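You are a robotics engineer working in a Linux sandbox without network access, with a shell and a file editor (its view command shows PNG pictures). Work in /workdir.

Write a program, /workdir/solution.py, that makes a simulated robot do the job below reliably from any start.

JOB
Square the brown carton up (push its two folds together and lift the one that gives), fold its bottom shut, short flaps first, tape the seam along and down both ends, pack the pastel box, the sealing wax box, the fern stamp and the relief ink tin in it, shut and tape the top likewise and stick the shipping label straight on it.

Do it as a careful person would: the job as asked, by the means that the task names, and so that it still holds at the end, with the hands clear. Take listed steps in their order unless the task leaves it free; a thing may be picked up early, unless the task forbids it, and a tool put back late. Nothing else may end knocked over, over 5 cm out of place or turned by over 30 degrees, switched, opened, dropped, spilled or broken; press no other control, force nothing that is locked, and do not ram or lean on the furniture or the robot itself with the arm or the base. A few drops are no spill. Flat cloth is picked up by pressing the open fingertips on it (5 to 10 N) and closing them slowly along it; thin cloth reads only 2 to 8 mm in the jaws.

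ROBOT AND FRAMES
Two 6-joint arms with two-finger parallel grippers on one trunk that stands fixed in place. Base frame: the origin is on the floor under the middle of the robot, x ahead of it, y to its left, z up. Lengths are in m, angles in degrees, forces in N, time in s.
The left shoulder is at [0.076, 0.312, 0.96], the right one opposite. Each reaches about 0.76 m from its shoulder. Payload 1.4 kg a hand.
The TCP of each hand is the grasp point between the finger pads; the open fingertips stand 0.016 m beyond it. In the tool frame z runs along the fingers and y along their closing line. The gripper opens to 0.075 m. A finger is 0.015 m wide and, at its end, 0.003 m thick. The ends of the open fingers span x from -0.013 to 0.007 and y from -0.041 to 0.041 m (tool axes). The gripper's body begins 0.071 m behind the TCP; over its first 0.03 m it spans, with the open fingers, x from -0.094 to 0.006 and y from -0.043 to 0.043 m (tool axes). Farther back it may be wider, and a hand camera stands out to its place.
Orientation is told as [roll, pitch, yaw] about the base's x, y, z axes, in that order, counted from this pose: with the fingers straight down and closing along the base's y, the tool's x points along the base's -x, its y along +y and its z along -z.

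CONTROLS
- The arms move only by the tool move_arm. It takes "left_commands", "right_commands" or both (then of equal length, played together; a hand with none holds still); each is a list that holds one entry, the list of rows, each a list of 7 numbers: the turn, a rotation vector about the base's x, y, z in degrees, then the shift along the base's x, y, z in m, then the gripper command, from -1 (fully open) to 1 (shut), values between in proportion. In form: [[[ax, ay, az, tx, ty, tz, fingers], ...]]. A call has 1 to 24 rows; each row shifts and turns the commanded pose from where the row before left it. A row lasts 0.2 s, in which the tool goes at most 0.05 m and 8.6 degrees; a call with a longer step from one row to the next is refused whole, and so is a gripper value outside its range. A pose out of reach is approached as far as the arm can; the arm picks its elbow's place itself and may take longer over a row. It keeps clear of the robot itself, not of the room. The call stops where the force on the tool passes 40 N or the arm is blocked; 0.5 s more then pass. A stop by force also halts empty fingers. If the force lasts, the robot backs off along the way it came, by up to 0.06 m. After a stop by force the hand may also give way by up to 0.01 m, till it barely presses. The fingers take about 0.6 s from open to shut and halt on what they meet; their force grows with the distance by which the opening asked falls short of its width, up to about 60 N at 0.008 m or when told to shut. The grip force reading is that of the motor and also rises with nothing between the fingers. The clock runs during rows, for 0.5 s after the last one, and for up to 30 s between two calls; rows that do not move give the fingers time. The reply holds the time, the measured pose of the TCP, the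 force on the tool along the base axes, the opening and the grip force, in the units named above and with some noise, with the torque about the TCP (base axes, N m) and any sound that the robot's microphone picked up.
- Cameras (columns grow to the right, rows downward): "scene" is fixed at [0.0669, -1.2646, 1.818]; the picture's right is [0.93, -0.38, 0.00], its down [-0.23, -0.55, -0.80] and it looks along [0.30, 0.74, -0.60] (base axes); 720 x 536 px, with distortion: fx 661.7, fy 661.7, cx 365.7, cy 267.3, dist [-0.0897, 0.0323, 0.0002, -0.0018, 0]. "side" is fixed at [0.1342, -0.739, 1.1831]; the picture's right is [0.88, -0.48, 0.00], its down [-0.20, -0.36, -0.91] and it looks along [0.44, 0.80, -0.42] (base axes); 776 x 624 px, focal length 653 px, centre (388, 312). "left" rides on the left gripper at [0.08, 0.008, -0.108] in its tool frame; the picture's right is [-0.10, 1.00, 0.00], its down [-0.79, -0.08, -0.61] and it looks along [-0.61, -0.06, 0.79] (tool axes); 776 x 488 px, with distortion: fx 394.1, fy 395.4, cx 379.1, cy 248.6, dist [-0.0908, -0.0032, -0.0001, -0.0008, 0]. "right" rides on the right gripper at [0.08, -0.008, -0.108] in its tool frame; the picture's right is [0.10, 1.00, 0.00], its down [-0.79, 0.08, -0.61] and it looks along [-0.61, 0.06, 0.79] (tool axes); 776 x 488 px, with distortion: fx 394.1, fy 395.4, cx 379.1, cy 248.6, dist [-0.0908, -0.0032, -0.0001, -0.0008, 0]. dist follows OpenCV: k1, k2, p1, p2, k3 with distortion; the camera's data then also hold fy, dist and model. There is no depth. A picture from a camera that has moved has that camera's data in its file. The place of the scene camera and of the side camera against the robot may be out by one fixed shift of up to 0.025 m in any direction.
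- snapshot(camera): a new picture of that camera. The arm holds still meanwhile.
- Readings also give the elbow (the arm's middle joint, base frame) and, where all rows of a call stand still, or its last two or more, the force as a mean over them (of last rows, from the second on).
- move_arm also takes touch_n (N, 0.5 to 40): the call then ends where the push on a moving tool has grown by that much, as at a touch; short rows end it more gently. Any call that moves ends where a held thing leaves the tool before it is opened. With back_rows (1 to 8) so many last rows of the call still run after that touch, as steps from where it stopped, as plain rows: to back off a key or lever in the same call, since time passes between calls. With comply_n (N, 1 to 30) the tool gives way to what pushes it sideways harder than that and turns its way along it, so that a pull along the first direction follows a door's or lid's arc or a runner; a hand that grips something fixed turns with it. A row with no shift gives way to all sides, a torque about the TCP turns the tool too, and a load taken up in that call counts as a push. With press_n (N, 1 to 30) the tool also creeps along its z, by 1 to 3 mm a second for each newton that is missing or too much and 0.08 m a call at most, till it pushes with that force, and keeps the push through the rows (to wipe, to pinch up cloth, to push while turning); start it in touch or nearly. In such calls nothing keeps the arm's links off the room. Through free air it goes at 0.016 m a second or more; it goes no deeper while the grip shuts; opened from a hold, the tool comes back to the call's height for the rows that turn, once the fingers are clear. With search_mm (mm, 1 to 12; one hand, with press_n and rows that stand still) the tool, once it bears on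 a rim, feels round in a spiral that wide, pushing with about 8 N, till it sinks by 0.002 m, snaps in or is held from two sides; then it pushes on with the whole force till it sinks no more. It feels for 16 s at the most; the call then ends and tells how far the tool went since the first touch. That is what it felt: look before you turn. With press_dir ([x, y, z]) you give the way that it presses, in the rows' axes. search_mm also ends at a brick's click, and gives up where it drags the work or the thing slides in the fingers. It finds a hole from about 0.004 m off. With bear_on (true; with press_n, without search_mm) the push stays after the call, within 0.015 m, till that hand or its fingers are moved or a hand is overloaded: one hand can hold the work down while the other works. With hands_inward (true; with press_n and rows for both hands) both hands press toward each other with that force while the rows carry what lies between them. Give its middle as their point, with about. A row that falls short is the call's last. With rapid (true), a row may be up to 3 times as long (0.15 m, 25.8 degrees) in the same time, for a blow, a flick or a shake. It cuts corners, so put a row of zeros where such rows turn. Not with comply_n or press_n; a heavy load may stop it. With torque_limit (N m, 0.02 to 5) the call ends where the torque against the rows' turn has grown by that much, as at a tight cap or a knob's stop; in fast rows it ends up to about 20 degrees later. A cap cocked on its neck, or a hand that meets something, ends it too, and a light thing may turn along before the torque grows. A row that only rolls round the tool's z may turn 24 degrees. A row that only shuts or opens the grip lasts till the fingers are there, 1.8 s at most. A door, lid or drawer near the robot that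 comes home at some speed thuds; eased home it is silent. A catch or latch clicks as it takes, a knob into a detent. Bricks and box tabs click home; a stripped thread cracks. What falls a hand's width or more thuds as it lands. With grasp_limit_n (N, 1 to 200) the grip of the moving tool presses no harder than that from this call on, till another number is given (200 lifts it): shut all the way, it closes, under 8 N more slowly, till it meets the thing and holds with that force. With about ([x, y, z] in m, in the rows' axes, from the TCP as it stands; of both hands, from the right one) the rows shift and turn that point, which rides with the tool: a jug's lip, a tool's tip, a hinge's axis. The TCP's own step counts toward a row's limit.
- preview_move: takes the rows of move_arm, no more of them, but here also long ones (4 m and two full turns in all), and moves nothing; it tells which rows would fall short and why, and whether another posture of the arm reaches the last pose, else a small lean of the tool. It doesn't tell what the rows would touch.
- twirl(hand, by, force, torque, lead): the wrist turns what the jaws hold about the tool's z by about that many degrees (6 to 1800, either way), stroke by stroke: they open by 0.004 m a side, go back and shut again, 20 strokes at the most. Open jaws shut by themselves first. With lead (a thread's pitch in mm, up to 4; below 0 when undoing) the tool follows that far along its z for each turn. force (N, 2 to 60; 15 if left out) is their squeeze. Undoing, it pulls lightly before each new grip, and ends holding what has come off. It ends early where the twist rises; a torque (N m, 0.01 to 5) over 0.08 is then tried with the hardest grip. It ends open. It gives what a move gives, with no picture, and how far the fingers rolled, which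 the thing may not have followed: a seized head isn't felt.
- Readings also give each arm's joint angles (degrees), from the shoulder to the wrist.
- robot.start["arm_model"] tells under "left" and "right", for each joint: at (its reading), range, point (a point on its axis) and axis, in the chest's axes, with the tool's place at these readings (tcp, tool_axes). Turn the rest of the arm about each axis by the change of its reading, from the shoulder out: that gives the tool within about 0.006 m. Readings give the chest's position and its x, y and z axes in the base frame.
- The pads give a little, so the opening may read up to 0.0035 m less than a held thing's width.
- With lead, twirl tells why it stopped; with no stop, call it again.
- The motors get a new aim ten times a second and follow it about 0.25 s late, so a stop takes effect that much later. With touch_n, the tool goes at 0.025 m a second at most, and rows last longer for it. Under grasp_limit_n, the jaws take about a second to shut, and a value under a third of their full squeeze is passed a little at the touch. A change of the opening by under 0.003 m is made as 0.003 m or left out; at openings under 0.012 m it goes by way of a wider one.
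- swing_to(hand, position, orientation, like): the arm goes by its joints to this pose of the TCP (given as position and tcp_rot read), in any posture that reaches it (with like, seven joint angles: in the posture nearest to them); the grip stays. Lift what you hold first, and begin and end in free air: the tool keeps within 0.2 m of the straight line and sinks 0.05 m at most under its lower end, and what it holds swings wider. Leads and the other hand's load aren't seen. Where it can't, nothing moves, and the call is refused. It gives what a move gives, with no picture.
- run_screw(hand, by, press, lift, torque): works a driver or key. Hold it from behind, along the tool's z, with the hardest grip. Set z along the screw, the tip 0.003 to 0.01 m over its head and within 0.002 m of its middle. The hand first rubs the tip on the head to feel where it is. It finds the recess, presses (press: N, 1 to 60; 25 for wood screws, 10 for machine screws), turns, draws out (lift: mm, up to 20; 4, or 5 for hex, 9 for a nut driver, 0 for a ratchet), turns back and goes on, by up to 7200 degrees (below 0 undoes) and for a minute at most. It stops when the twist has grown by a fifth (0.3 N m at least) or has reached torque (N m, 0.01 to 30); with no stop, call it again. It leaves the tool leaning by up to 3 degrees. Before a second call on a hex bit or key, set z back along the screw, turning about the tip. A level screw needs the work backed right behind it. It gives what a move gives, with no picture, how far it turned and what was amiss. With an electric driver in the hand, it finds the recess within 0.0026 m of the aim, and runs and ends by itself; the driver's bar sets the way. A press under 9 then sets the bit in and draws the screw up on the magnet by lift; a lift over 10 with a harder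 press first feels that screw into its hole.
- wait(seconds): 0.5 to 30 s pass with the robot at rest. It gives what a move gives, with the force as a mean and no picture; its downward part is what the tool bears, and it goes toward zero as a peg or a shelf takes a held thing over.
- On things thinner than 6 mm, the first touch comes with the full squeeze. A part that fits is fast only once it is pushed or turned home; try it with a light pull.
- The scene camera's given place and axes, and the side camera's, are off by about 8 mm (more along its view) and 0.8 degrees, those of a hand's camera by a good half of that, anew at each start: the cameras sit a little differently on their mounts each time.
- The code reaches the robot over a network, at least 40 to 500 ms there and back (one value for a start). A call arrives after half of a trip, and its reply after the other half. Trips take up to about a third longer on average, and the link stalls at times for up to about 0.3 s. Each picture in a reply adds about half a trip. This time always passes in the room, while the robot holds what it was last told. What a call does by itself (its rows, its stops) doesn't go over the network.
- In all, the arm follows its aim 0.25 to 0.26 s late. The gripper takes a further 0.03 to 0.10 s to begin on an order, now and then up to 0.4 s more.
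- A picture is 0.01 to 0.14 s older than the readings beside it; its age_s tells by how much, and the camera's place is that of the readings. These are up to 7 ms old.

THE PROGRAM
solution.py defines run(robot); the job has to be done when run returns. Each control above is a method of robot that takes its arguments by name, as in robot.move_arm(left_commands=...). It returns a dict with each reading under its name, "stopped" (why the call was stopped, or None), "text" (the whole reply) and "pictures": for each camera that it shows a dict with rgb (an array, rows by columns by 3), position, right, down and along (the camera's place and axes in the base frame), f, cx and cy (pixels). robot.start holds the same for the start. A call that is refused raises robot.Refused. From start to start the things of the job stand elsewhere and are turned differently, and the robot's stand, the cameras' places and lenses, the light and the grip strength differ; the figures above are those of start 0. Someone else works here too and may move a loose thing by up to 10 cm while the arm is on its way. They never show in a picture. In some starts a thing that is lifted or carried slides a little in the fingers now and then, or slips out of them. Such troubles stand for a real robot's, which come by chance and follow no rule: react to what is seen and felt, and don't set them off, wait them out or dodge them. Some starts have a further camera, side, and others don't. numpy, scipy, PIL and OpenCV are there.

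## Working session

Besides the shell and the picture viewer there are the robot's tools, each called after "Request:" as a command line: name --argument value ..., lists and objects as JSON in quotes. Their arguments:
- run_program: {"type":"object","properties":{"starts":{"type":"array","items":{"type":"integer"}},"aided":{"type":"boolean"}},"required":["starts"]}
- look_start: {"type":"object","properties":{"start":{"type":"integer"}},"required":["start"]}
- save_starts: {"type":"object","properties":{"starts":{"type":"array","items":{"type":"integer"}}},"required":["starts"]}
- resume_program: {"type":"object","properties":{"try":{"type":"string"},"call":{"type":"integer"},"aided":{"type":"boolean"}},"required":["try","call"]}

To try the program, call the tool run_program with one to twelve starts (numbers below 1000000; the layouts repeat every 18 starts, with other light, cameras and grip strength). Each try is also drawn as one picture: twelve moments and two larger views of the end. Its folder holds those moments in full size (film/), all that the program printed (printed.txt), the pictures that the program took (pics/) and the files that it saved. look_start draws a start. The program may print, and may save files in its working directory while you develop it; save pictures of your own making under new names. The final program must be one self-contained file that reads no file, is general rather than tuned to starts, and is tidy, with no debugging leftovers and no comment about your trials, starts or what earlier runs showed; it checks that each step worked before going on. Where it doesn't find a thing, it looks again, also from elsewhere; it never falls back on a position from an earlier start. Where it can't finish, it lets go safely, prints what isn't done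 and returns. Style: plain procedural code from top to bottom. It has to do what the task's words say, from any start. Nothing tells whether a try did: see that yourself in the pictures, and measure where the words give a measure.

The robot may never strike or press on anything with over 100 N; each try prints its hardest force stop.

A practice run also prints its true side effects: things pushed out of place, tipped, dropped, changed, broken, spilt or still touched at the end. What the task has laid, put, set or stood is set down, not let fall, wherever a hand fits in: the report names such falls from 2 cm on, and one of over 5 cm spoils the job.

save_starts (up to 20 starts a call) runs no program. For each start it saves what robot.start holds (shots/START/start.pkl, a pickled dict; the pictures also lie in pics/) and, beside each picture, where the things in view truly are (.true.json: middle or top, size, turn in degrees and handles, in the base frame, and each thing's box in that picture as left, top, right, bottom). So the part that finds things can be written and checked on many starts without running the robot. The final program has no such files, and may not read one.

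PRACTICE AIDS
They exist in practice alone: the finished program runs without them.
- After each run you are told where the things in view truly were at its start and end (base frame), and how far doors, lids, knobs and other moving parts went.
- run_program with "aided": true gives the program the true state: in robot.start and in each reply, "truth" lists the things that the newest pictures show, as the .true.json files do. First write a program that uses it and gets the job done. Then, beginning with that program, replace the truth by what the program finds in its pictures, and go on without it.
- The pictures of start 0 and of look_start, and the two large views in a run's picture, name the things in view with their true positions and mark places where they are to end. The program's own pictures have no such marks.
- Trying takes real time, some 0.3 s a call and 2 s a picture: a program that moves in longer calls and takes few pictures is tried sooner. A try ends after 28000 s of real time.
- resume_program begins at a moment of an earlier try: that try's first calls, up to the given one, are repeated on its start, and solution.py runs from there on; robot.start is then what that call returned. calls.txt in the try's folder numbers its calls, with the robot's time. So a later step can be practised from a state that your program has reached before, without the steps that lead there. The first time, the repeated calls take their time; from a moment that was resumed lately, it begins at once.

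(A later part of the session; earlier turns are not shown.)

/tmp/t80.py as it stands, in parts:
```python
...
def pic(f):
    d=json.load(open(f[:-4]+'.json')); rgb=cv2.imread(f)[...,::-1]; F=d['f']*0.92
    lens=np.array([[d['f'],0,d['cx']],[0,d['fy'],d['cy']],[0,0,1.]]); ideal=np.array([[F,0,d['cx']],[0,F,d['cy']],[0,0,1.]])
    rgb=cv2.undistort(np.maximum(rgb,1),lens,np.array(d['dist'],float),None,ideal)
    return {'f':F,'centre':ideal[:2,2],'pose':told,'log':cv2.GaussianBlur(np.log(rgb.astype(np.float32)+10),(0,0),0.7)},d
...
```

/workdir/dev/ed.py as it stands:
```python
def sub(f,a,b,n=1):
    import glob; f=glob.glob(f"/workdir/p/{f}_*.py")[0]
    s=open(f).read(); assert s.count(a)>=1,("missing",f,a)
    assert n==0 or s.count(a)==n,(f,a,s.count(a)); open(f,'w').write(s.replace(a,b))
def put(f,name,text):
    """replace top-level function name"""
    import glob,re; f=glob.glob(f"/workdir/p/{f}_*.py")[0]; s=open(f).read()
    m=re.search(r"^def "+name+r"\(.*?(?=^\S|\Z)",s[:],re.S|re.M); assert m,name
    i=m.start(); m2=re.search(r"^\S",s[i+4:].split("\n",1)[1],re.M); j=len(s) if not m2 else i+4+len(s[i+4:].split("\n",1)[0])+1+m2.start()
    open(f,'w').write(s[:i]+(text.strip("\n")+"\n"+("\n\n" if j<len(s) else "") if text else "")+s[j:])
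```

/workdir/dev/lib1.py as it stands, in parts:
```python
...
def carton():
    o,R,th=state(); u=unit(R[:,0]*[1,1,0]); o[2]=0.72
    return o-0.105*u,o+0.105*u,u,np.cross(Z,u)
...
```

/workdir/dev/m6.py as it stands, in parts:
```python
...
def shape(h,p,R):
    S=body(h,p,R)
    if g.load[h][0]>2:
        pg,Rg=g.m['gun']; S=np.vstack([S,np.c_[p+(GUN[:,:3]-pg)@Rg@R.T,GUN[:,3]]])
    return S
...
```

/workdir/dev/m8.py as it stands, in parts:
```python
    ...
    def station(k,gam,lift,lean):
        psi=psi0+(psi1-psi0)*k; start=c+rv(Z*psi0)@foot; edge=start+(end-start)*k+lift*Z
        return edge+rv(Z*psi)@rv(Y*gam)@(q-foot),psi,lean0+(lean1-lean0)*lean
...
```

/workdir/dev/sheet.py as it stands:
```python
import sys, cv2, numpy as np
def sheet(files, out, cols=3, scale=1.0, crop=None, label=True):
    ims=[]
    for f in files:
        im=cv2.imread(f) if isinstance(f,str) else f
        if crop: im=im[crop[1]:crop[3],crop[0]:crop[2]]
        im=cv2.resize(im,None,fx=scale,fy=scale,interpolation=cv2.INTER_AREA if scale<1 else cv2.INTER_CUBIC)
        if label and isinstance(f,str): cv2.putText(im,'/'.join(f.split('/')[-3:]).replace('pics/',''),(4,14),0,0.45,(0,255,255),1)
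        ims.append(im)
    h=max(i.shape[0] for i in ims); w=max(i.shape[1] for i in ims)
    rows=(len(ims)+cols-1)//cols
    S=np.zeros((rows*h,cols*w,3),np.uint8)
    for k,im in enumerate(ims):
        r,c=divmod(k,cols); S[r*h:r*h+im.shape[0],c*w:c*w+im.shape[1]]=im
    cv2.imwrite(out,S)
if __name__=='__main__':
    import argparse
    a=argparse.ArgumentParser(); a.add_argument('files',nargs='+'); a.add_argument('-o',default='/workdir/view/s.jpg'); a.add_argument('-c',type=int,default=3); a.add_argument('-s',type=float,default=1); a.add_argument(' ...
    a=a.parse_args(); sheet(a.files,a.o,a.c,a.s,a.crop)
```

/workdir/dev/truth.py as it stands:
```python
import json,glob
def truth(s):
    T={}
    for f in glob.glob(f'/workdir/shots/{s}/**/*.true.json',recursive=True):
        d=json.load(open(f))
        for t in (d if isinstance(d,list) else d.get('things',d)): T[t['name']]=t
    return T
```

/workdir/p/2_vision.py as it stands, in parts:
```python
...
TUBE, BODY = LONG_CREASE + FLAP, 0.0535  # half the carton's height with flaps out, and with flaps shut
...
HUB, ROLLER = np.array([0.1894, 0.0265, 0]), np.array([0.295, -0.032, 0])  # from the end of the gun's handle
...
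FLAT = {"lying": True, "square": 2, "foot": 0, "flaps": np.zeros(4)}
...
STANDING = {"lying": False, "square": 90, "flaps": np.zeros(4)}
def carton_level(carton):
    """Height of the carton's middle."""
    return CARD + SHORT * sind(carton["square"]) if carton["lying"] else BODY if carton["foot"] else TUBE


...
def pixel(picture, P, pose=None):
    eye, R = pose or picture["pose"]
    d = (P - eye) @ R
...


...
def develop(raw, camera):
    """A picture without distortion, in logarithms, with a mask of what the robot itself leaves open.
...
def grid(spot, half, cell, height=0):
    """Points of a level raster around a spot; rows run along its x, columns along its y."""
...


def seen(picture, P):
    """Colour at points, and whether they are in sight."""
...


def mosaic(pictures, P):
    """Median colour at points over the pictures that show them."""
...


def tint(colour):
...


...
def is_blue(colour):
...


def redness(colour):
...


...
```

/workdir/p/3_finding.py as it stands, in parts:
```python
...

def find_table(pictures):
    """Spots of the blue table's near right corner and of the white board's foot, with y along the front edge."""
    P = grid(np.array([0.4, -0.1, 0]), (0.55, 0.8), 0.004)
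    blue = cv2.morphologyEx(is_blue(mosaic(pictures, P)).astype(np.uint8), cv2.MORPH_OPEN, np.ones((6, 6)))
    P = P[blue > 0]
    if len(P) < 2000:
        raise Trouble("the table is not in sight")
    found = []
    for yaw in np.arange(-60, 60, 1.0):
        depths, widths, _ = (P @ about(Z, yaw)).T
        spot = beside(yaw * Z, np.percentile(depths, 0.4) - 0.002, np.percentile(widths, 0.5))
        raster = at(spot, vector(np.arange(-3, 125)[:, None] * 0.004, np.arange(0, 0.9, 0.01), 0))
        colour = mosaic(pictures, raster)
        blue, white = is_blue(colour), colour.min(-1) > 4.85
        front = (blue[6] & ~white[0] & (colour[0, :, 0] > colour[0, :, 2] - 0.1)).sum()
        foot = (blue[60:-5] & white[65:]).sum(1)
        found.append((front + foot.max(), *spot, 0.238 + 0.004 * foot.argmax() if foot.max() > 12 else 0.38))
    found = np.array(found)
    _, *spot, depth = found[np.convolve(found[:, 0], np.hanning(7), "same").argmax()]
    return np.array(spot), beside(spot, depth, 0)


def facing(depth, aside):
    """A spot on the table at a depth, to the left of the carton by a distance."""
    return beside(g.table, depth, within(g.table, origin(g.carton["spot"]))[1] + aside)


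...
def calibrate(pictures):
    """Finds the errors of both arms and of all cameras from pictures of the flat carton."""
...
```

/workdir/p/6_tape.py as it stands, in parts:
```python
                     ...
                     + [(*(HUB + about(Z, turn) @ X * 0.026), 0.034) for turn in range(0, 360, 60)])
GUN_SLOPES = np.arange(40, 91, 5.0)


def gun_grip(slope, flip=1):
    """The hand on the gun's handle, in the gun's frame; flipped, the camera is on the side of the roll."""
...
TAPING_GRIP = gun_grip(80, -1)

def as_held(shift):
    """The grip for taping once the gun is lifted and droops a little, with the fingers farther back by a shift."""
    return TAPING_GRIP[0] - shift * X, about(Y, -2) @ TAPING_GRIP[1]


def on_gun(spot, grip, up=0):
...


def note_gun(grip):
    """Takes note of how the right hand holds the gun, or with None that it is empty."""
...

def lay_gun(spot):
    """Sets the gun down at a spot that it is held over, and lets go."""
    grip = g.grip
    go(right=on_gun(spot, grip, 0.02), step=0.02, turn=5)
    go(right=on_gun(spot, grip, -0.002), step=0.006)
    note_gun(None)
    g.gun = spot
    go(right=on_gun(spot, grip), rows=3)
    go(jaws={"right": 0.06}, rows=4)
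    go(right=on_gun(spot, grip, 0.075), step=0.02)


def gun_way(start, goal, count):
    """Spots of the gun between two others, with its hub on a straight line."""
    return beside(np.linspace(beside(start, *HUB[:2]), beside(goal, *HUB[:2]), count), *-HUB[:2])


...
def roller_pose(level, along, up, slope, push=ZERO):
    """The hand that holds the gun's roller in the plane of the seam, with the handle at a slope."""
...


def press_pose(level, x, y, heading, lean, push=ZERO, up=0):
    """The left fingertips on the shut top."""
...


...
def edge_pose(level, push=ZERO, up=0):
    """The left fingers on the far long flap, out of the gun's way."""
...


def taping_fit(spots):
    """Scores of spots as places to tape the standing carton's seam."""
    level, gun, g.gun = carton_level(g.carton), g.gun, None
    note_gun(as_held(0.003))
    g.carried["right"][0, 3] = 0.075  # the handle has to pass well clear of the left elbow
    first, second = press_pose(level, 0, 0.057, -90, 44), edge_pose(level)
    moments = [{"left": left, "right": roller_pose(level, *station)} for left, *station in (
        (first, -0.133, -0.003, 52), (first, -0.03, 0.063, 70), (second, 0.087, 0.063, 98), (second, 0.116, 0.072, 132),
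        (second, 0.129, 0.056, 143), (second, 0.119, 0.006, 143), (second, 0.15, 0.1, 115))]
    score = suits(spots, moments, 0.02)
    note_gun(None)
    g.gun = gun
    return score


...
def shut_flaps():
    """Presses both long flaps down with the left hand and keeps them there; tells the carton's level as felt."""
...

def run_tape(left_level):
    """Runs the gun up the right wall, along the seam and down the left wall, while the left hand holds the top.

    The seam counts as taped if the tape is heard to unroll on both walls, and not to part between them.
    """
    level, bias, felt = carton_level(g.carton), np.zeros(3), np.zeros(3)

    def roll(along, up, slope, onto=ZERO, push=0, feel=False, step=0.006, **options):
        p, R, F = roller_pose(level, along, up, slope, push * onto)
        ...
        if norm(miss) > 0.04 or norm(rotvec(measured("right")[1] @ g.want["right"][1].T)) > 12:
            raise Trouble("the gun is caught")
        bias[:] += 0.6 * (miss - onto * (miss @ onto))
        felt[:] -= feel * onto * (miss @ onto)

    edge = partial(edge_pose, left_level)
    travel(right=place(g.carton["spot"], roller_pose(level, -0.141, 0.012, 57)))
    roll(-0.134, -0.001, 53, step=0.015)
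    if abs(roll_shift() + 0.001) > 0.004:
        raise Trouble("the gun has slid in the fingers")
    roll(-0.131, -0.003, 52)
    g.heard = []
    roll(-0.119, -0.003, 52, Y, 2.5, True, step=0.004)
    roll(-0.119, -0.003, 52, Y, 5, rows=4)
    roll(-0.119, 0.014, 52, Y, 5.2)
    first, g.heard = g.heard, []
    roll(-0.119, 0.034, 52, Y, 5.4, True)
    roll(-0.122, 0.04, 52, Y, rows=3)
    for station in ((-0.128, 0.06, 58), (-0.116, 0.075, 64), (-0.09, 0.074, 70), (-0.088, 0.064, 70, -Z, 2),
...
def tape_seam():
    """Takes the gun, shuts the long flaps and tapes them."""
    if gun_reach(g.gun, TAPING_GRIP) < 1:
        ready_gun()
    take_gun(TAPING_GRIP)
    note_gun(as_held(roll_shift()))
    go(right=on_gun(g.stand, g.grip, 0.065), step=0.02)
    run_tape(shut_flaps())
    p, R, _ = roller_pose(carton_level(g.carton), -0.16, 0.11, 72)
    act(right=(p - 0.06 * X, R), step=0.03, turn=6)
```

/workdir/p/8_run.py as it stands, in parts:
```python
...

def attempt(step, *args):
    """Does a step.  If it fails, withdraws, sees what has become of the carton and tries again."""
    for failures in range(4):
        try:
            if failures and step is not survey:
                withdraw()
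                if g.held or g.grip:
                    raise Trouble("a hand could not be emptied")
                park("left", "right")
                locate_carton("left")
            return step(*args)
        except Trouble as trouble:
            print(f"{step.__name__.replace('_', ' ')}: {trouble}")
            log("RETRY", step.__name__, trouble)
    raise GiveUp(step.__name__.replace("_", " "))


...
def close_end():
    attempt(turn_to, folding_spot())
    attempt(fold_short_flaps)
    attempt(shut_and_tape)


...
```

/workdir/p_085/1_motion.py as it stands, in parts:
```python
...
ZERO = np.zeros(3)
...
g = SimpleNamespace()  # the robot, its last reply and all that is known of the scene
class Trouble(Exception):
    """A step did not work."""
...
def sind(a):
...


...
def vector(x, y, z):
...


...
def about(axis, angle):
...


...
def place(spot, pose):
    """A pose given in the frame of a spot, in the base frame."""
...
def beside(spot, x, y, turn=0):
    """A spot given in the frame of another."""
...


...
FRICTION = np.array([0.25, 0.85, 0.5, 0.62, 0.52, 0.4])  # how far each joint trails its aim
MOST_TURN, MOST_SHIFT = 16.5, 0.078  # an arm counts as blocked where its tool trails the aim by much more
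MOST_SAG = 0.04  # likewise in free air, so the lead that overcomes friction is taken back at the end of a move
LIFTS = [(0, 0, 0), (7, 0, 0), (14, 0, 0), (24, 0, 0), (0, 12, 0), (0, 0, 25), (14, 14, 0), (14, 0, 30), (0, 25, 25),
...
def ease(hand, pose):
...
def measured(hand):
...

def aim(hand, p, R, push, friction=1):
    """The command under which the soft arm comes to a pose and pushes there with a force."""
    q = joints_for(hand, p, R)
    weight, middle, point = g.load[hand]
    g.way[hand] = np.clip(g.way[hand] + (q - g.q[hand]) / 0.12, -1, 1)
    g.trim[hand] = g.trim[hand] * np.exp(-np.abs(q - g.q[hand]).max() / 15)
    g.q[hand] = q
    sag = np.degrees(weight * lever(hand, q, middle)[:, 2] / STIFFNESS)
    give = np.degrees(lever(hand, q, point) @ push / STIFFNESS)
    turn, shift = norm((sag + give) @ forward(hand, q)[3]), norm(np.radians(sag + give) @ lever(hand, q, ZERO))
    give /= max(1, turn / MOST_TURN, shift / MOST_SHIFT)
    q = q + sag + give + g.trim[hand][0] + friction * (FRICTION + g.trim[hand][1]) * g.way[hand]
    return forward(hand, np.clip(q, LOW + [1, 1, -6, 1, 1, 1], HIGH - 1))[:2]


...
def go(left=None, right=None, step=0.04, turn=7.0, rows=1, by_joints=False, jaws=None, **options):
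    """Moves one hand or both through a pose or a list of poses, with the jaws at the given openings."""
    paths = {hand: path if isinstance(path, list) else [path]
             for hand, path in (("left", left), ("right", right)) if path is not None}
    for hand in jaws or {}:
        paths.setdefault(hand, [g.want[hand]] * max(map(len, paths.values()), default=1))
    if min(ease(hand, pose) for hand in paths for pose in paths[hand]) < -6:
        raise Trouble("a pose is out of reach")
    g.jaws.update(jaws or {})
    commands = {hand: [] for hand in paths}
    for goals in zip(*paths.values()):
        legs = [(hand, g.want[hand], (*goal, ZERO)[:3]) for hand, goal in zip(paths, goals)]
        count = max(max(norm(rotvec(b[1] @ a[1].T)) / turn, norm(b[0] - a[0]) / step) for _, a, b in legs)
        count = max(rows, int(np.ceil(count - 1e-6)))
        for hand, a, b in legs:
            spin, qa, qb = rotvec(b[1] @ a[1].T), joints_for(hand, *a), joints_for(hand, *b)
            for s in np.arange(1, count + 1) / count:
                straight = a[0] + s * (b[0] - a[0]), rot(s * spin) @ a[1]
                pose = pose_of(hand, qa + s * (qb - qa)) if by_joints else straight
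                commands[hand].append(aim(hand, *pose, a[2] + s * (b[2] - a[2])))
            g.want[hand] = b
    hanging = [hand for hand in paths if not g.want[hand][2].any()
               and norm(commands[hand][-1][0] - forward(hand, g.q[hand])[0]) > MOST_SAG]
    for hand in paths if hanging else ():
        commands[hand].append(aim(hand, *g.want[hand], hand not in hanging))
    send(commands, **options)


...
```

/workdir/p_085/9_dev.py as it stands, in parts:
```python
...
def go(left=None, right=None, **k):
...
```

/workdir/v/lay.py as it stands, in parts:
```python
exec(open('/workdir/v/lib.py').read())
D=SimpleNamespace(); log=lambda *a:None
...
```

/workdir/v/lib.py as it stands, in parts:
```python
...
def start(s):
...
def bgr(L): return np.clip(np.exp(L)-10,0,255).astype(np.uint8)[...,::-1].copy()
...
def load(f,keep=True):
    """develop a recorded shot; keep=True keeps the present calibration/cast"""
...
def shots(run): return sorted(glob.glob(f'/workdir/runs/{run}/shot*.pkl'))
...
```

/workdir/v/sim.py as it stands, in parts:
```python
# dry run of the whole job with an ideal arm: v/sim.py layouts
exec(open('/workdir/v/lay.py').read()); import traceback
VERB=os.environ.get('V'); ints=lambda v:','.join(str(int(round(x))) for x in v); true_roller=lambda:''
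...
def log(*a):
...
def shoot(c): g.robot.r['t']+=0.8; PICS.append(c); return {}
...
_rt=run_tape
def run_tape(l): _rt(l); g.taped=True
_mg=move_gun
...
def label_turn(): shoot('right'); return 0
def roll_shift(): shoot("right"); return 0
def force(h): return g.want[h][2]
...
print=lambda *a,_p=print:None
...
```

View /workdir/view/e.jpg

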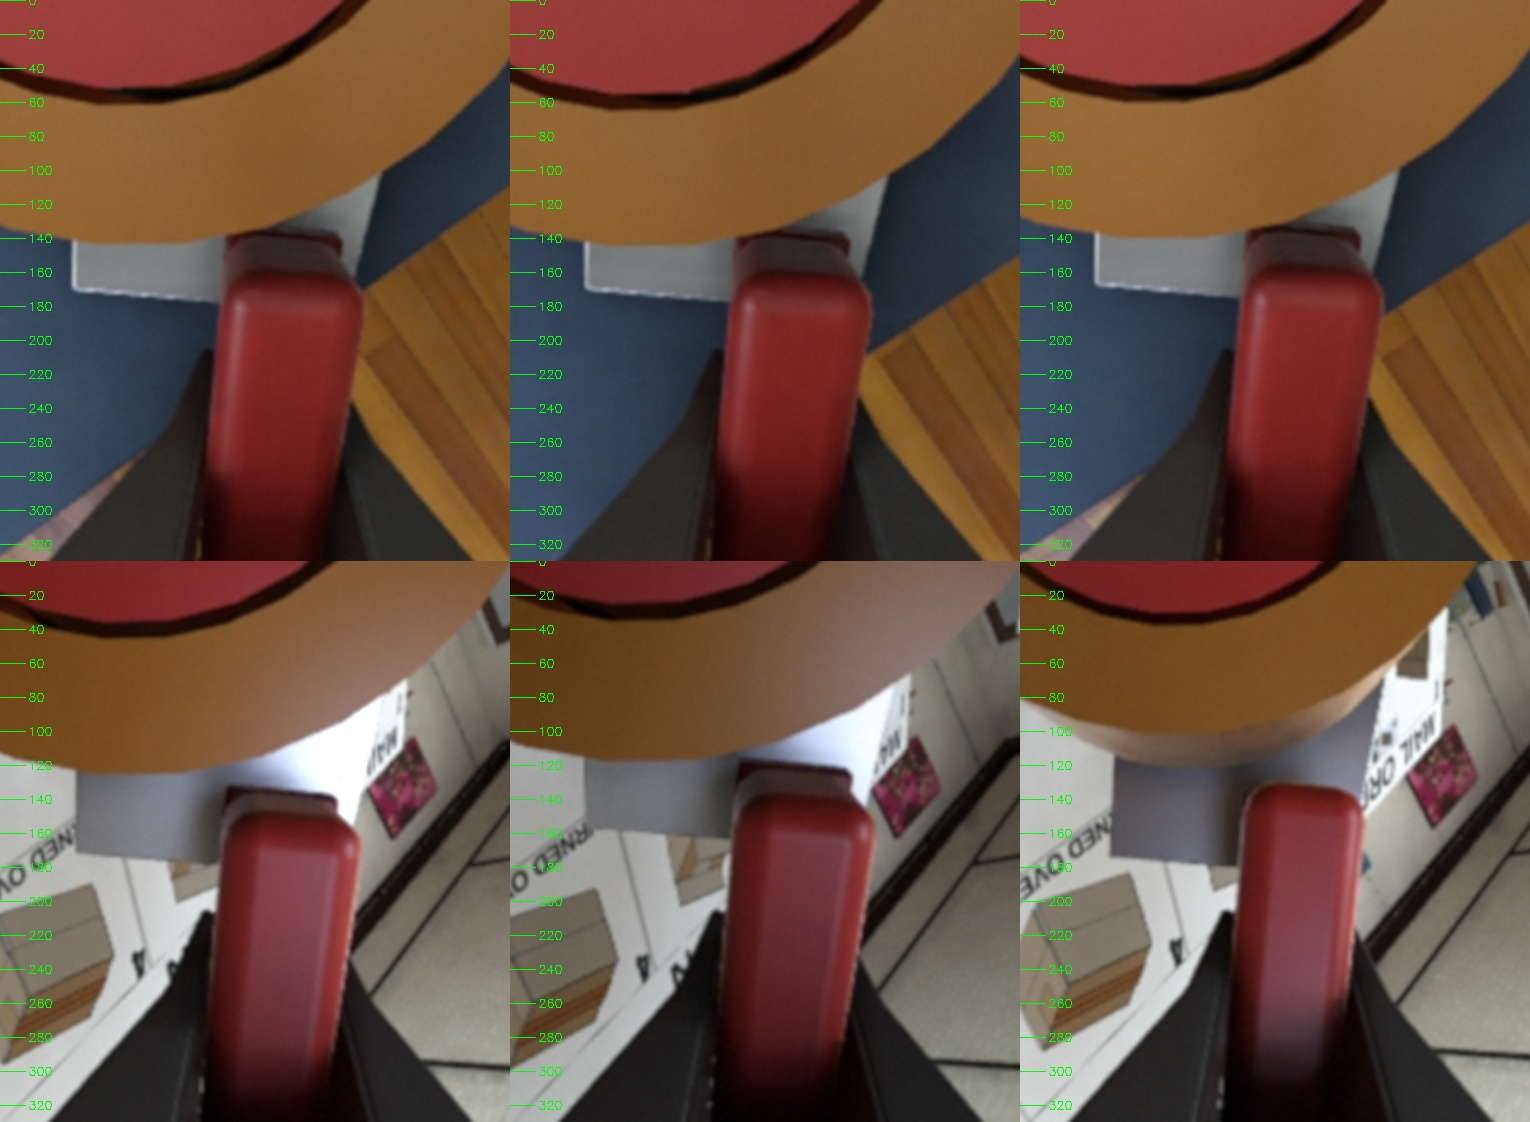

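```bash
cd /workdir; cp -r p p_086; python3 - <<'E'
exec(open('/workdir/dev/ed.py').read())
# the table's right end, from its front part only
sub(3,"""        spot = beside(yaw * Z, np.percentile(depths, 0.4) - 0.002, np.percentile(widths, 0.5))
""","""        edge = np.percentile(depths, 0.4) - 0.002
        spot = beside(yaw * Z, edge, np.percentile(widths[depths < edge + 0.25], 0.5))
""")
# hanging hands end their moves with friction on their side
sub(1,"def aim(hand, p, R, push, friction=1):\n    \"\"\"The command under which the soft arm comes to a pose and pushes there with a force.\"\"\"",
 "def aim(hand, p, R, push, resting=False):\n    \"\"\"The command under which the soft arm comes to a pose and pushes there with a force, or rests there.\"\"\"")
sub(1,"""    q = q + sag + give + g.trim[hand][0] + friction * (FRICTION + g.trim[hand][1]) * g.way[hand]
""","""    lead = -0.6 * FRICTION * np.clip(sag, -1, 1) if resting else (FRICTION + g.trim[hand][1]) * g.way[hand]
    q = q + sag + give + g.trim[hand][0] + lead
""")
sub(1,"aim(hand, *g.want[hand], hand not in hanging)","aim(hand, *g.want[hand], hand in hanging)")
sub(1,"MOST_SAG = 0.04  # likewise in free air, so the lead that overcomes friction is taken back at the end of a move",
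      "MOST_SAG = 0.04  # likewise in free air, so at the end of a move friction is left to bear a part of the load")
put(6,'as_held','''def as_held(shift, droop=0):
    """The grip for taping once the gun is lifted, with the fingers farther back by a shift and the gun drooping."""
    return TAPING_GRIP[0] - shift * X, about(Y, -2 - droop) @ TAPING_GRIP[1]
''')
put(6,'roll_shift','''def gun_marks():
    """How far ahead of their places in the taping grip the roll's upper rim and the handle's lower end are seen."""
    def colours(x, across, z):
        P = vector(x + shifts[:, None], np.linspace(*across, 7), z)
        return seen(picture, p + (P - TAPING_GRIP[0]) @ TAPING_GRIP[1] @ R.T)[0].mean(1)

    holds("right", 0.016, 0.027)
    picture, (p, R), shifts = shoot("right"), measured("right"), np.arange(0.02, -0.017, -0.0002)
    yellow = tint(colours(0.1354, (0.015, 0.025), 0.0235))[:, 1]
    red = redness(colours(0.127, (-0.008, -0.003), -0.014))
    return shifts[[4 + (yellow[:-8] - yellow[8:]).argmax(), (red > 0.5).argmax()]]


def allow_for_slide(marks):
    """Takes note of how the gun has slid and tipped in the fingers since its marks were seen, if that is little."""
    rim, end = gun_marks() - marks
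    log("   slide", marks, rim, end)
    if abs(rim) < 0.001:
        return
    droop = (rim - end) / 0.00065
    if abs(end) < 0.008 and -2 < droop < 7.5:
        note_gun(as_held(marks[0] + end, droop))
        poses = [place(g.carton["spot"], roller_pose(carton_level(g.carton), *station)) for station in STATIONS]
        if min(ease("right", pose) for pose in poses) > 0:
            return
    raise Trouble("the gun has slid in the fingers")
''')
sub(6,"GUN_SLOPES = np.arange(40, 91, 5.0)\n","""GUN_SLOPES = np.arange(40, 91, 5.0)
STATIONS = [(-0.133, -0.003, 52), (-0.03, 0.063, 70), (0.087, 0.063, 98), (0.116, 0.072, 132), (0.129, 0.056, 143),
            (0.119, 0.006, 143), (0.15, 0.1, 115)]  # of the roller on its way over the carton: along, up, slope
""")
sub(6,"""    first, second = press_pose(level, 0, 0.057, -90, 44), edge_pose(level)
    moments = [{"left": left, "right": roller_pose(level, *station)} for left, *station in (
        (first, -0.133, -0.003, 52), (first, -0.03, 0.063, 70), (second, 0.087, 0.063, 98), (second, 0.116, 0.072, 132),
        (second, 0.129, 0.056, 143), (second, 0.119, 0.006, 143), (second, 0.15, 0.1, 115))]
""","""    moments = [{"left": press_pose(level, 0, 0.057, -90, 44) if station[0] < 0 else edge_pose(level),
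                "right": roller_pose(level, *station)} for station in STATIONS]
""")
sub(6,"def run_tape(left_level):","def run_tape(left_level, marks):")
sub(6,"""    if abs(roll_shift() + 0.001) > 0.004:
        raise Trouble("the gun has slid in the fingers")
""","""    allow_for_slide(marks)
""")
sub(6,"""    note_gun(as_held(roll_shift()))
""","""    marks = gun_marks()
    note_gun(as_held(marks[0]))
""")
sub(6,"run_tape(shut_flaps())","run_tape(shut_flaps(), marks)")
put(6,'lay_gun','''def lay_gun(spot):
    """Sets the gun down at a spot that it is held over, and lets go if the table bears it."""
    grip = g.grip
    go(right=on_gun(spot, grip, 0.02), step=0.02, turn=5)
    go(right=on_gun(spot, grip, -0.002), step=0.006)
    note_gun(None)
    go(right=on_gun(spot, grip), rows=3)
    if measured("right")[0][2] < g.want["right"][0][2] - 0.014:
        note_gun(grip)
        go(right=on_gun(spot, grip, 0.04), step=0.02)
        g.table = beside(g.table, 0, 0.05)
        raise Trouble("the table ends sooner than it seemed to")
    g.gun = spot
    go(jaws={"right": 0.06}, rows=4)
    go(right=on_gun(spot, grip, 0.075), step=0.02)
''')
sub(8,"def attempt(step, *args):","def attempt(step, *args, tries=4):")
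sub(8,"for failures in range(4):","for failures in range(tries):")
sub(8,"attempt(shut_and_tape)","attempt(shut_and_tape, tries=7)")
E
grep -n "attempt\|roll_shift\|run_tape" p/9_dev.py dev/mk dev/go | cut -c1-200
sed -i 's/^def run_tape(l): _rt(l); g.taped=True/def run_tape(l,m): _rt(l,m); g.taped=True/; s/^def roll_shift(): shoot("right"); return 0/def gun_marks(): shoot("right"); return np.zeros(2)/' v/sim.py
cat > /tmp/t80c.py <<'E'
src=open('/tmp/t80.py').read().split("for run in")[0]; exec(src)
holds=lambda *a:None; measured=lambda h:(ZERO,np.eye(3)); CUR=[0]; shoot=lambda c:CUR[0]
for run in sorted(glob.glob('/workdir/runs/08[56]_start*'))+['/workdir/runs/084_start73','/workdir/runs/084_start87']:
    fs=sorted(glob.glob(f'{run}/pics/*_right.png')); out=[]
    for f in fs:
        d=json.load(open(f[:-4]+'.json'))
        if d['position'][1]>-0.25: continue
        im=cv2.imread(f).astype(int); c=im[220:260,370:395].mean((0,1)); t=im[5:15,330:350].mean((0,1))
        if c[2]>1.6*c[1] and t[2]>1.3*t[1] and (d['along'][2]>0 or d['position'][2]<0.95):
            p,d=pic(f); p['open']=np.ones(p['log'].shape[:2],np.float32); CUR[0]=p; m=1000*gun_marks(); out.append('%s%s %.1f/%.1f'%(f[-13:-10],'F' if d['along'][2]<0 else 'W',*m))
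    print(run[-11:],' | '.join(out))
p={'f':394.1,'centre':np.array([379.1,248.6]),'pose':told}
pts=np.array([(0.1354,0.02,0.0235),(0.127,-0.005,-0.014)]); r=lambda gr:pixel(p,(pts-gr[0])@gr[1])[:,1]
b=r(TAPING_GRIP); print('mm per degree',(r((TAPING_GRIP[0],about(Y,-5)@TAPING_GRIP[1]))-b)/(r((TAPING_GRIP[0]-0.003*X,TAPING_GRIP[1]))-b)*3/5)
pics=pickle.load(open('/tmp/pics82.pkl','rb')); print(find_table(pics[1:]))
for spot in ((0.467,-0.161,46),(0.457,-0.135,46),(0.44,-0.24,37)):
    g.carton={**STANDING,'foot':90,'spot':np.array(spot)}; o=[]
    for dr in (0,4,7):
        note_gun(as_held(0.003,dr)); o.append([round(float(ease('right',place(g.carton['spot'],roller_pose(BODY,*s))))) for s in STATIONS])
    print(spot,o)
E
python3 /tmp/t80c.py
```

```text
085_start74 149F 17.0/20.0 | 322F 8.2/20.0 | 325F -1.2/2.4 | 329F -1.2/2.4 | 341W -1.0/3.2 | 392F 9.2/6.0 | 627F 7.2/4.4 | 633F -0.6/2.8 | 637F -0.6/3.0 | 648W -0.6/3.8 | 697F 9.6/6.8
085_start75 317F 8.2/20.0 | 320F -2.0/1.8 | 324F -1.6/1.6 | 334W -1.6/2.2 | 386F 11.8/10.4 | 623F 10.4/20.0 | 626F -0.2/3.4 | 630F 0.0/3.4 | 640W 5.2/8.0
085_start77 118F -0.8/20.0 | 301F 9.0/7.8 | 304F 3.6/8.2 | 308F 3.6/8.4 | 318W 3.6/8.4 | 369F 12.8/12.2 | 622F 12.0/20.0 | 628F 6.8/11.2 | 632F 7.2/11.2 | 642W 7.4/11.4 | 691F 13.6/13.8 | 749F 4.0/20.0
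085_start83 123F 16.4/16.2 | 301F 15.2/14.4 | 305F 6.4/10.2 | 310F 6.6/10.2 | 320W 6.6/10.6 | 372F 14.2/13.8 | 590F 12.4/11.8 | 594F 7.2/5.6 | 598F 7.4/5.8 | 609W 7.4/11.6 | 661F 14.4/13.6
086_start78 296F 8.4/20.0 | 299F 1.4/-3.0 | 303F 1.4/-2.8 | 313W 13.8/11.4 | 357F 15.6/20.0 | 360F 3.8/0.2 | 364F 4.0/0.4 | 374W 7.4/3.6 | 425F 13.8/10.6 | 659F 12.0/11.2 | 665F 1.6/-2.4 | 669F 1.6/-2.6 | 679W 1.8/5.2 | 729F 12.4/11.2 | 777F 9.0/20.0
086_start79 099F 18.0/-14.4 | 110F -10.4/-16.0 | 284F 1.8/-2.2 | 288F 2.0/-1.8 | 298W 2.0/-1.4 | 350F 12.4/10.8 | 578F 4.2/0.8 | 582F 7.4/3.2 | 595W 7.4/3.4 | 658F 4.0/0.4 | 662F 4.2/0.6 | 672W 4.2/1.4
086_start80 274F 10.8/10.0 | 277F 0.6/-3.2 | 282F 0.6/-3.0 | 295W 0.8/-2.6 | 346F 10.8/10.0 | 599F 10.6/9.8 | 604F 4.6/1.6 | 608F -4.0/9.0 | 618W 13.2/9.0 | 640F 17.8/17.8 | 644F 3.8/0.6 | 648F 4.2/0.8 | 659W 8.0/4.2 | 698F 8.2/5.2 | 703F 3.8/1.0 | 707F 4.2/1.4 | 717W 8.6/6.6 | 740F 16.8/18.0 | 743F 3.6/0.4 | 747F 3.8/0.6 | 757W 9.6/7.6
086_start82 
084_start73 309F 6.8/20.0 | 312F 1.0/4.8 | 317F 1.2/-2.4 | 327W 1.2/5.2 | 378F 11.4/10.4 | 610F 8.6/6.8 | 616F 2.2/6.2 | 620F 2.4/6.2 | 630W 2.4/6.8 | 680F 12.0/10.8 | 735F 7.4/20.0
084_start87 303F 13.8/13.8 | 308F 7.2/4.8 | 312F 7.4/5.0 | 323W 7.6/5.4 | 374F 14.8/15.0 | 596F 12.8/12.4 | 600F 5.0/2.0 | 604F 5.4/2.4 | 615W 5.6/8.8 | 664F 13.8/13.6
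mm per degree [0.671 0.002]
(array([ 0.27 , -0.495,  0.   ]), array([ 0.65 , -0.495,  0.   ]))
(0.467, -0.161, 46) [[3, 30, 37, 27, 25, 16, 38], [-12, 30, 40, 31, 29, 24, 42], [-21, 31, 43, 34, 31, 26, 45]]
(0.457, -0.135, 46) [[11, 33, 37, 31, 31, 19, 40], [4, 33, 41, 35, 34, 28, 45], [-6, 34, 44, 38, 37, 32, 48]]
(0.44, -0.24, 37) [[14, 26, 29, 21, 20, 14, 32], [5, 27, 33, 25, 23, 17, 37], [-6, 28, 36, 28, 26, 20, 40]]
```

```bash
cd /workdir; python3 - <<'E'
exec(open('/workdir/dev/ed.py').read())
sub(6,"""    red = redness(colours(0.127, (-0.008, -0.003), -0.014))
    return shifts[[4 + (yellow[:-8] - yellow[8:]).argmax(), (red > 0.5).argmax()]]
""","""    green = colours(0.127, (-0.008, -0.003), -0.014)[:, 1]
    return shifts[[4 + (cue[:-8] - cue[8:]).argmax() for cue in (yellow, green)]]
""")
E
sed -i '/^p={.f.:394.1/,$d' /tmp/t80c.py; sed -i "s#+\['/workdir/runs/084_start73','/workdir/runs/084_start87'\]#+sorted(glob.glob('/workdir/runs/084_start*'))#" /tmp/t80c.py; python3 /tmp/t80c.py > /tmp/o1.txt 2>&1 &
cat > /tmp/t82c.py <<'E'
exec(open('/workdir/v/lay.py').read())
old=open('/workdir/p_086/3_finding.py').read().split('def facing')[0].replace('def find_table','def old_table'); exec(old)
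st=start(0); pics=pickle.load(open('/tmp/pics82.pkl','rb')); g.table=np.array([0.27,-0.56,0]); g.carton={**FLAT,'spot':np.array([0.486,-0.185,5])}
calibrate(pics[1:]); print(82,old_table(pics[1:])[0],find_table(pics[1:])[0],flush=True)
P=grid(np.array([0.4,-0.1,0]),(0.55,0.8),0.004); m=mosaic(pics[1:],P); ims=[bgr(m)]
for run in ('084_start73','084_start87','084_start88','084_start81','085_start74','085_start75','085_start77','085_start83'):
    start(0); mk=pickle.load(open(f'/workdir/runs/{run}/mark02.pkl','rb')); g.__dict__.update(mk[3]); pics=[]
    for f in shots(run)[1:24]:
        if pickle.load(open(f,'rb'))[2]['t']>mk[0]: break
        pics.append(load(f))
    print(run,old_table(pics)[0],find_table(pics)[0],mk[3]['gun'],flush=True); ims.append(bgr(mosaic(pics,P)))
cv2.imwrite('/workdir/view/d.jpg',np.vstack([np.hstack(ims[i:i+3]) for i in (0,3,6)]))
E
timeout 150 python3 /tmp/t82c.py; wait; cat /tmp/o1.txt
```

```text
82 [ 0.262 -0.796  0.   ] [ 0.262 -0.804  0.   ]
084_start73 [ 0.258 -0.58   0.   ] [ 0.258 -0.584  0.   ] [ 0.345 -0.489 18.455]
084_start87 [ 0.21  -0.636  0.   ] [ 0.21 -0.62  0.  ] [ 0.245 -0.529  6.236]
084_start88 [ 0.21  -0.636  0.   ] [ 0.21  -0.636  0.   ] [ 0.303 -0.54  17.448]
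084_start81 [ 0.21  -0.628  0.   ] [ 0.21  -0.632  0.   ] [ 0.269 -0.525 14.162]
085_start74 149F 17.0/15.8 | 322F 8.2/-15.8 | 325F -1.2/3.2 | 329F -1.2/3.2 | 341W -1.0/3.0 | 392F 9.2/11.8 | 627F 7.2/10.0 | 633F -0.6/3.8 | 637F -0.6/3.6 | 648W -0.6/3.4 | 697F 9.6/12.4
085_start75 317F 8.2/6.6 | 320F -2.0/2.2 | 324F -1.6/2.2 | 334W -1.6/3.0 | 386F 11.8/14.8 | 623F 10.4/13.6 | 626F -0.2/4.0 | 630F 0.0/4.0 | 640W 5.2/8.8
085_start77 118F -0.8/14.6 | 301F 9.0/13.0 | 304F 3.6/9.2 | 308F 3.6/9.2 | 318W 3.6/9.4 | 369F 12.8/16.0 | 622F 12.0/12.0 | 628F 6.8/12.0 | 632F 7.2/12.0 | 642W 7.4/12.0 | 691F 13.6/17.2 | 749F 4.0/16.8
085_start83 123F 16.4/8.4 | 301F 15.2/19.2 | 305F 6.4/11.0 | 310F 6.6/11.0 | 320W 6.6/11.2 | 372F 14.2/17.4 | 590F 12.4/15.6 | 594F 7.2/12.0 | 598F 7.4/12.0 | 609W 7.4/12.2 | 661F 14.4/17.8
086_start78 296F 8.4/12.2 | 299F 1.4/6.2 | 303F 1.4/6.2 | 313W 13.8/16.4 | 357F 15.6/-15.8 | 360F 3.8/9.0 | 364F 4.0/8.8 | 374W 7.4/10.0 | 425F 13.8/13.2 | 659F 12.0/15.6 | 665F 1.6/6.6 | 669F 1.6/6.6 | 679W 1.8/6.4 | 729F 12.4/15.6 | 777F 9.0/19.0
086_start79 099F 18.0/-14.0 | 110F -10.4/-15.4 | 284F 1.8/5.8 | 288F 2.0/5.8 | 298W 2.0/6.2 | 350F 12.4/15.0 | 578F 4.2/8.2 | 582F 7.4/8.4 | 595W 7.4/8.4 | 658F 4.0/7.8 | 662F 4.2/7.8 | 672W 4.2/8.2
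086_start80 274F 10.8/14.4 | 277F 0.6/5.2 | 282F 0.6/5.2 | 295W 0.8/5.8 | 346F 10.8/13.6 | 599F 10.6/13.4 | 604F 4.6/9.0 | 608F -4.0/9.4 | 618W 13.2/9.2 | 640F 17.8/18.0 | 644F 3.8/8.2 | 648F 4.2/8.2 | 659W 8.0/8.6 | 698F 8.2/11.4 | 703F 3.8/8.6 | 707F 4.2/8.6 | 717W 8.6/12.4 | 740F 16.8/18.2 | 743F 3.6/8.0 | 747F 3.8/8.0 | 757W 9.6/13.2
086_start82 
084_start73 309F 6.8/10.0 | 312F 1.0/5.4 | 317F 1.2/5.4 | 327W 1.2/6.2 | 378F 11.4/14.2 | 610F 8.6/11.4 | 616F 2.2/7.0 | 620F 2.4/7.0 | 630W 2.4/7.8 | 680F 12.0/15.0 | 735F 7.4/-16.0
084_start81 124F 16.4/2.0 | 311F 8.4/11.6 | 316F -0.8/4.2 | 320F -0.8/4.0 | 330W -0.8/4.4 | 382F 10.2/13.2 | 606F 6.2/9.0 | 612F -1.8/2.8 | 616F -1.6/3.0 | 627W -1.6/3.0 | 678F 9.4/12.2 | 728F 15.4/-12.4
084_start85 
084_start87 303F 13.8/17.6 | 308F 7.2/11.6 | 312F 7.4/11.6 | 323W 7.6/11.8 | 374F 14.8/18.0 | 596F 12.8/16.0 | 600F 5.0/9.4 | 604F 5.4/9.6 | 615W 5.6/9.8 | 664F 13.8/16.8
084_start88 122F 15.6/4.0 | 303F 8.6/7.0 | 306F 1.8/6.2 | 310F 1.8/6.2 | 320W 1.8/6.6 | 372F 15.0/15.2 | 598F 11.6/11.0 | 601F 2.2/6.8 | 605F 2.4/6.8 | 615W 2.4/7.2 | 666F 11.4/10.8 | 716F 17.2/6.6
```

View /workdir/view/d.jpg

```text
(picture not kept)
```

```bash
cd /workdir; cat > /tmp/t82d.py <<'E'
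exec(open('/workdir/v/lay.py').read())
P=grid(np.array([0.4,-0.1,0]),(0.55,0.8),0.004); M={}
if sys.argv[1]=='a':
    st=start(0); pics=pickle.load(open('/tmp/pics82.pkl','rb')); g.table=np.array([0.27,-0.56,0]); g.carton={**FLAT,'spot':np.array([0.486,-0.185,5])}
    calibrate(pics[1:]); M['82']=mosaic(pics[1:],P); runs=('085_start74','085_start75')
else: runs=('084_start73','084_start87','084_start88','084_start81','085_start77','085_start83')
for run in runs:
    start(0); mk=pickle.load(open(f'/workdir/runs/{run}/mark02.pkl','rb')); g.__dict__.update(mk[3]); pics=[]
    for f in shots(run)[1:24]:
        if pickle.load(open(f,'rb'))[2]['t']>mk[0]: break
        pics.append(load(f))
    M[run[-2:]]=mosaic(pics,P); print(run,mk[3]['table'],flush=True)
pickle.dump(M,open(f'/tmp/M{sys.argv[1]}.pkl','wb'))
E
python3 /tmp/t82d.py a & python3 /tmp/t82d.py b; wait; python3 - <<'E'
exec(open('/workdir/v/lib.py').read())
M={**pickle.load(open('/tmp/Ma.pkl','rb')),**pickle.load(open('/tmp/Mb.pkl','rb'))}; ims=[]
for k,m in M.items():
    im=bgr(m); b=cv2.morphologyEx(is_blue(m).astype(np.uint8),cv2.MORPH_OPEN,np.ones((6,6))); c,_=cv2.findContours(b,cv2.RETR_LIST,cv2.CHAIN_APPROX_NONE); cv2.drawContours(im,c,-1,(0,255,0),1); cv2.putText(im,k,(5,20),0,0.7,(0,255,255),2); ims.append(im)
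cv2.imwrite('/workdir/view/d.jpg',cv2.resize(np.vstack([np.hstack(ims[i:i+3]) for i in (0,3,6)]),None,fx=1.25,fy=1.25))
E
```

```text
084_start73 [ 0.258 -0.58   0.   ]
084_start87 [ 0.202 -0.627 -1.   ]
084_start88 [ 0.214 -0.636  0.   ]
084_start81 [ 0.21  -0.628  0.   ]
085_start77 [ 0.192 -0.509 -7.   ]
085_start83 [ 0.209 -0.631 -2.   ]
085_start74 [ 0.358 -0.792  0.   ]
085_start75 [ 0.362 -0.724  0.   ]
```

View /workdir/view/d.jpg

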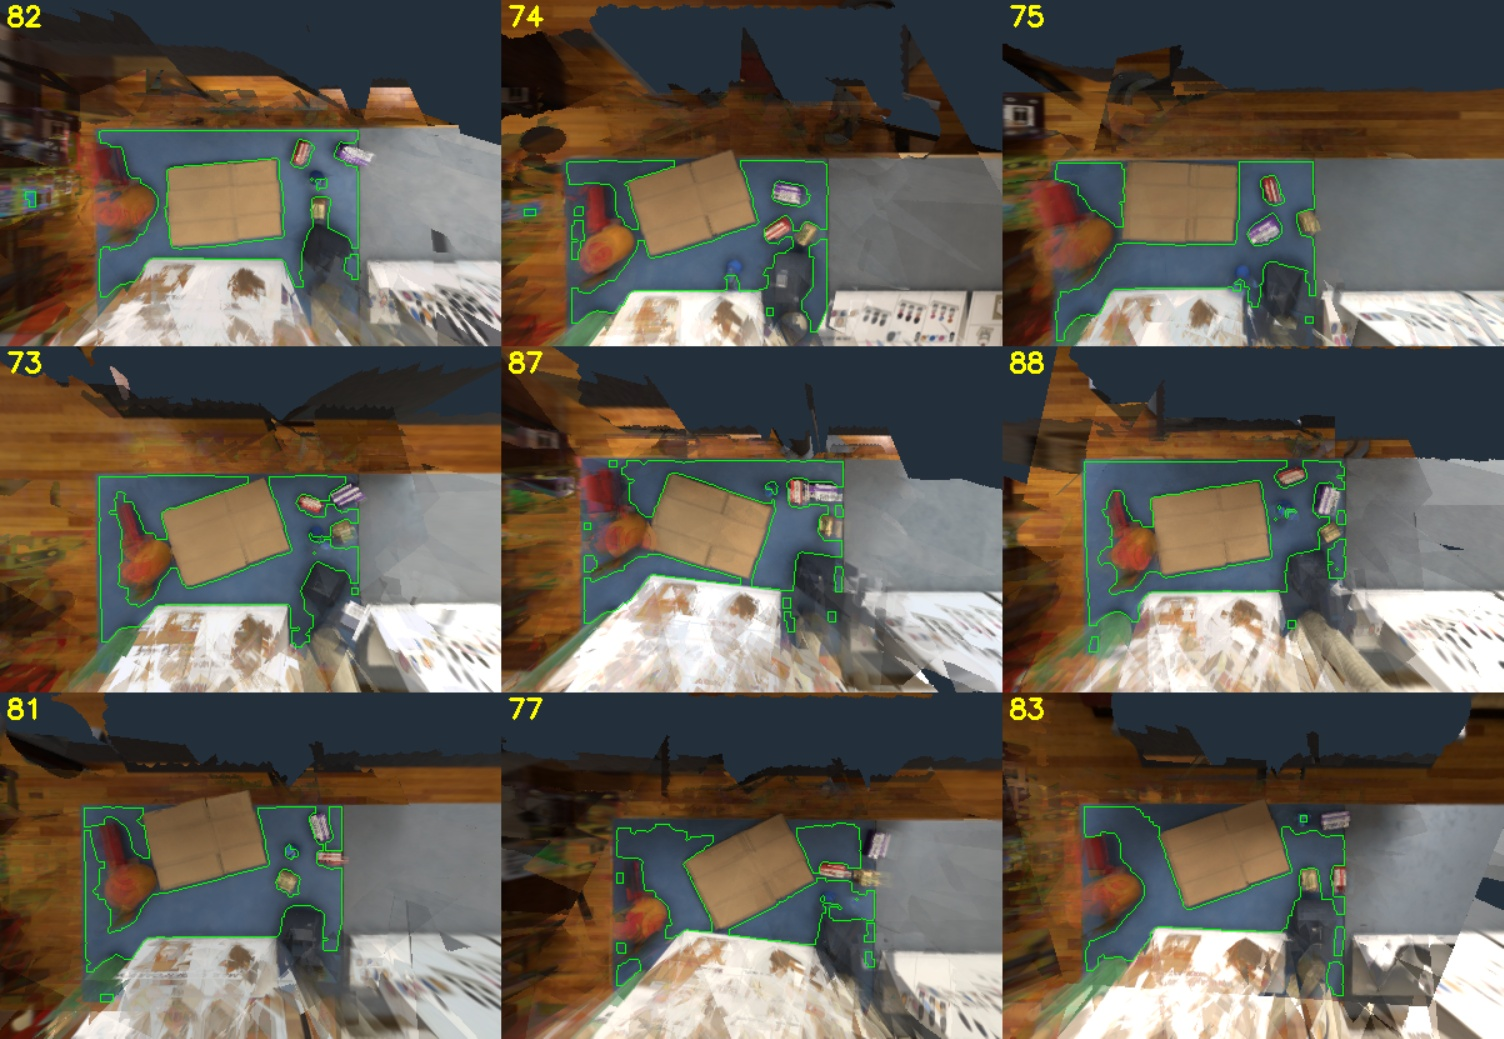

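```bash
cd /workdir; python3 - <<'E'
exec(open('/workdir/dev/ed.py').read())
sub(3,"""        edge = np.percentile(depths, 0.4) - 0.002
        spot = beside(yaw * Z, edge, np.percentile(widths[depths < edge + 0.25], 0.5))
""","""        spot = beside(yaw * Z, np.percentile(depths, 0.4) - 0.002, np.percentile(widths, 0.5))
""")
sub(3,"""    P = P[blue > 0]
""","""    patches = cv2.connectedComponents(blue)[1]
    P = P[(blue > 0) & (np.bincount(patches.ravel())[patches] > 400)]
""")
put(6,'as_held','''def as_held(shift):
    """The grip for taping once the gun is lifted and droops a little, with the fingers farther back by a shift."""
    return TAPING_GRIP[0] - shift * X, about(Y, -2) @ TAPING_GRIP[1]
''')
put(6,'allow_for_slide','''def allow_for_slide(marks):
    """Takes note of a small slide of the gun in the fingers since its marks were seen.

    Tells by what shift the hand makes up for a tilt of the gun, which takes the roller off the seam.
    """
    rim, end = gun_marks() - marks
    log("   slide", marks, rim, end)
    if abs(rim) < 0.001:
        return np.zeros(3)
    tilt = (rim - end) / 0.00067
    if abs(end) < 0.008 and abs(tilt) < 5:
        note_gun(as_held(marks[0] + end))
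        shift = -(ROLLER - g.grip[0])[0] * sind(tilt) * X
        spot, level = beside(g.carton["spot"], *shift[:2]), carton_level(g.carton)
        if min(ease("right", place(spot, roller_pose(level, *station))) for station in STATIONS) > -1:
            return shift
    raise Trouble("the gun has slid in the fingers")
''')
sub(6,"""    allow_for_slide(marks)
""","""    felt += allow_for_slide(marks)
""")
E
grep -n "felt" p/6_tape.py; python3 - <<'E'
exec(open('/workdir/v/lib.py').read())
M={**pickle.load(open('/tmp/Ma.pkl','rb')),**pickle.load(open('/tmp/Mb.pkl','rb'))}; P0=grid(np.array([0.4,-0.1,0]),(0.55,0.8),0.004)
for k,m in M.items():
    blue=cv2.morphologyEx(is_blue(m).astype(np.uint8),cv2.MORPH_OPEN,np.ones((6,6))); patches=cv2.connectedComponents(blue)[1]; P=P0[(blue>0)&(np.bincount(patches.ravel())[patches]>400)]
    print(k,len(P),np.percentile(P[:,:2],0.5,0),np.percentile(P0[blue>0][:,:2],0.5,0))
for s in range(18):
    st=start(s); m=mosaic([develop(st['pictures']['scene'],'scene')],P0); blue=cv2.morphologyEx(is_blue(m).astype(np.uint8),cv2.MORPH_OPEN,np.ones((6,6))); patches=cv2.connectedComponents(blue)[1]
    print(s,(blue>0).sum(),((blue>0)&(np.bincount(patches.ravel())[patches]>400)).sum(),end=' | ')
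print()
start(0)
for spot in ((0.467,-0.161,46),(0.457,-0.135,46),(0.44,-0.24,37)):
    g.carton={**STANDING,'foot':90,'spot':np.array(spot)}; o=[]
    for t,dr in ((0,0),(0.006,0),(0,4.5)):
        note_gun(as_held(0.003+t)); sp=beside(g.carton['spot'],-0.198*sind(dr),0); o.append([round(float(ease('right',place(sp,roller_pose(BODY,*s))))) for s in STATIONS])
    print(spot,o)
E
```

```text
219:    """Presses both long flaps down with the left hand and keeps them there; tells the carton's level as felt."""
247:    level, bias, felt = carton_level(g.carton), np.zeros(3), np.zeros(3)
251:        act(right=(p + felt + bias, R, F), step=step, turn=5, **options)
252:        miss = vector(0, along, level + up) + felt - within(g.carton["spot"], point_of("right", g.load["right"][2]))
257:        felt[:] -= feel * onto * (miss @ onto)
262:    felt += allow_for_slide(marks)
82 12317 [ 0.264 -0.58 ] [ 0.264 -0.796]
74 11311 [ 0.36 -0.68] [ 0.36  -0.792]
75 11671 [ 0.364 -0.724] [ 0.364 -0.724]
73 12330 [ 0.26 -0.58] [ 0.26 -0.58]
87 9626 [ 0.212 -0.632] [ 0.212 -0.636]
88 12347 [ 0.216 -0.636] [ 0.216 -0.636]
81 12174 [ 0.216 -0.628] [ 0.216 -0.628]
77 8668 [ 0.272 -0.527] [ 0.272 -0.532]
83 9676 [ 0.216 -0.636] [ 0.216 -0.636]
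0 12980 12878 | 1 12851 12809 | 2 12968 12583 | 3 11753 11712 | 4 8803 8697 | 5 11728 11728 | 6 10223 9989 | 7 13170 13054 | 8 11337 10986 | 9 12322 11837 | 10 10228 10228 | 11 10256 10182 | 12 13967 13646 | 13 11266 11045 | 14 14250 13943 | 15 9370 9280 | 16 14102 13863 | 17 7683 7444 | 
(0.467, -0.161, 46) [[3, 30, 37, 27, 25, 16, 38], [0, 30, 38, 28, 26, 18, 39], [5, 28, 34, 25, 22, 15, 35]]
(0.457, -0.135, 46) [[11, 33, 37, 31, 31, 19, 40], [10, 33, 38, 32, 32, 21, 42], [14, 31, 34, 29, 28, 18, 38]]
(0.44, -0.24, 37) [[14, 26, 29, 21, 20, 14, 32], [12, 26, 30, 23, 21, 15, 34], [13, 24, 28, 19, 17, 12, 31]]
```

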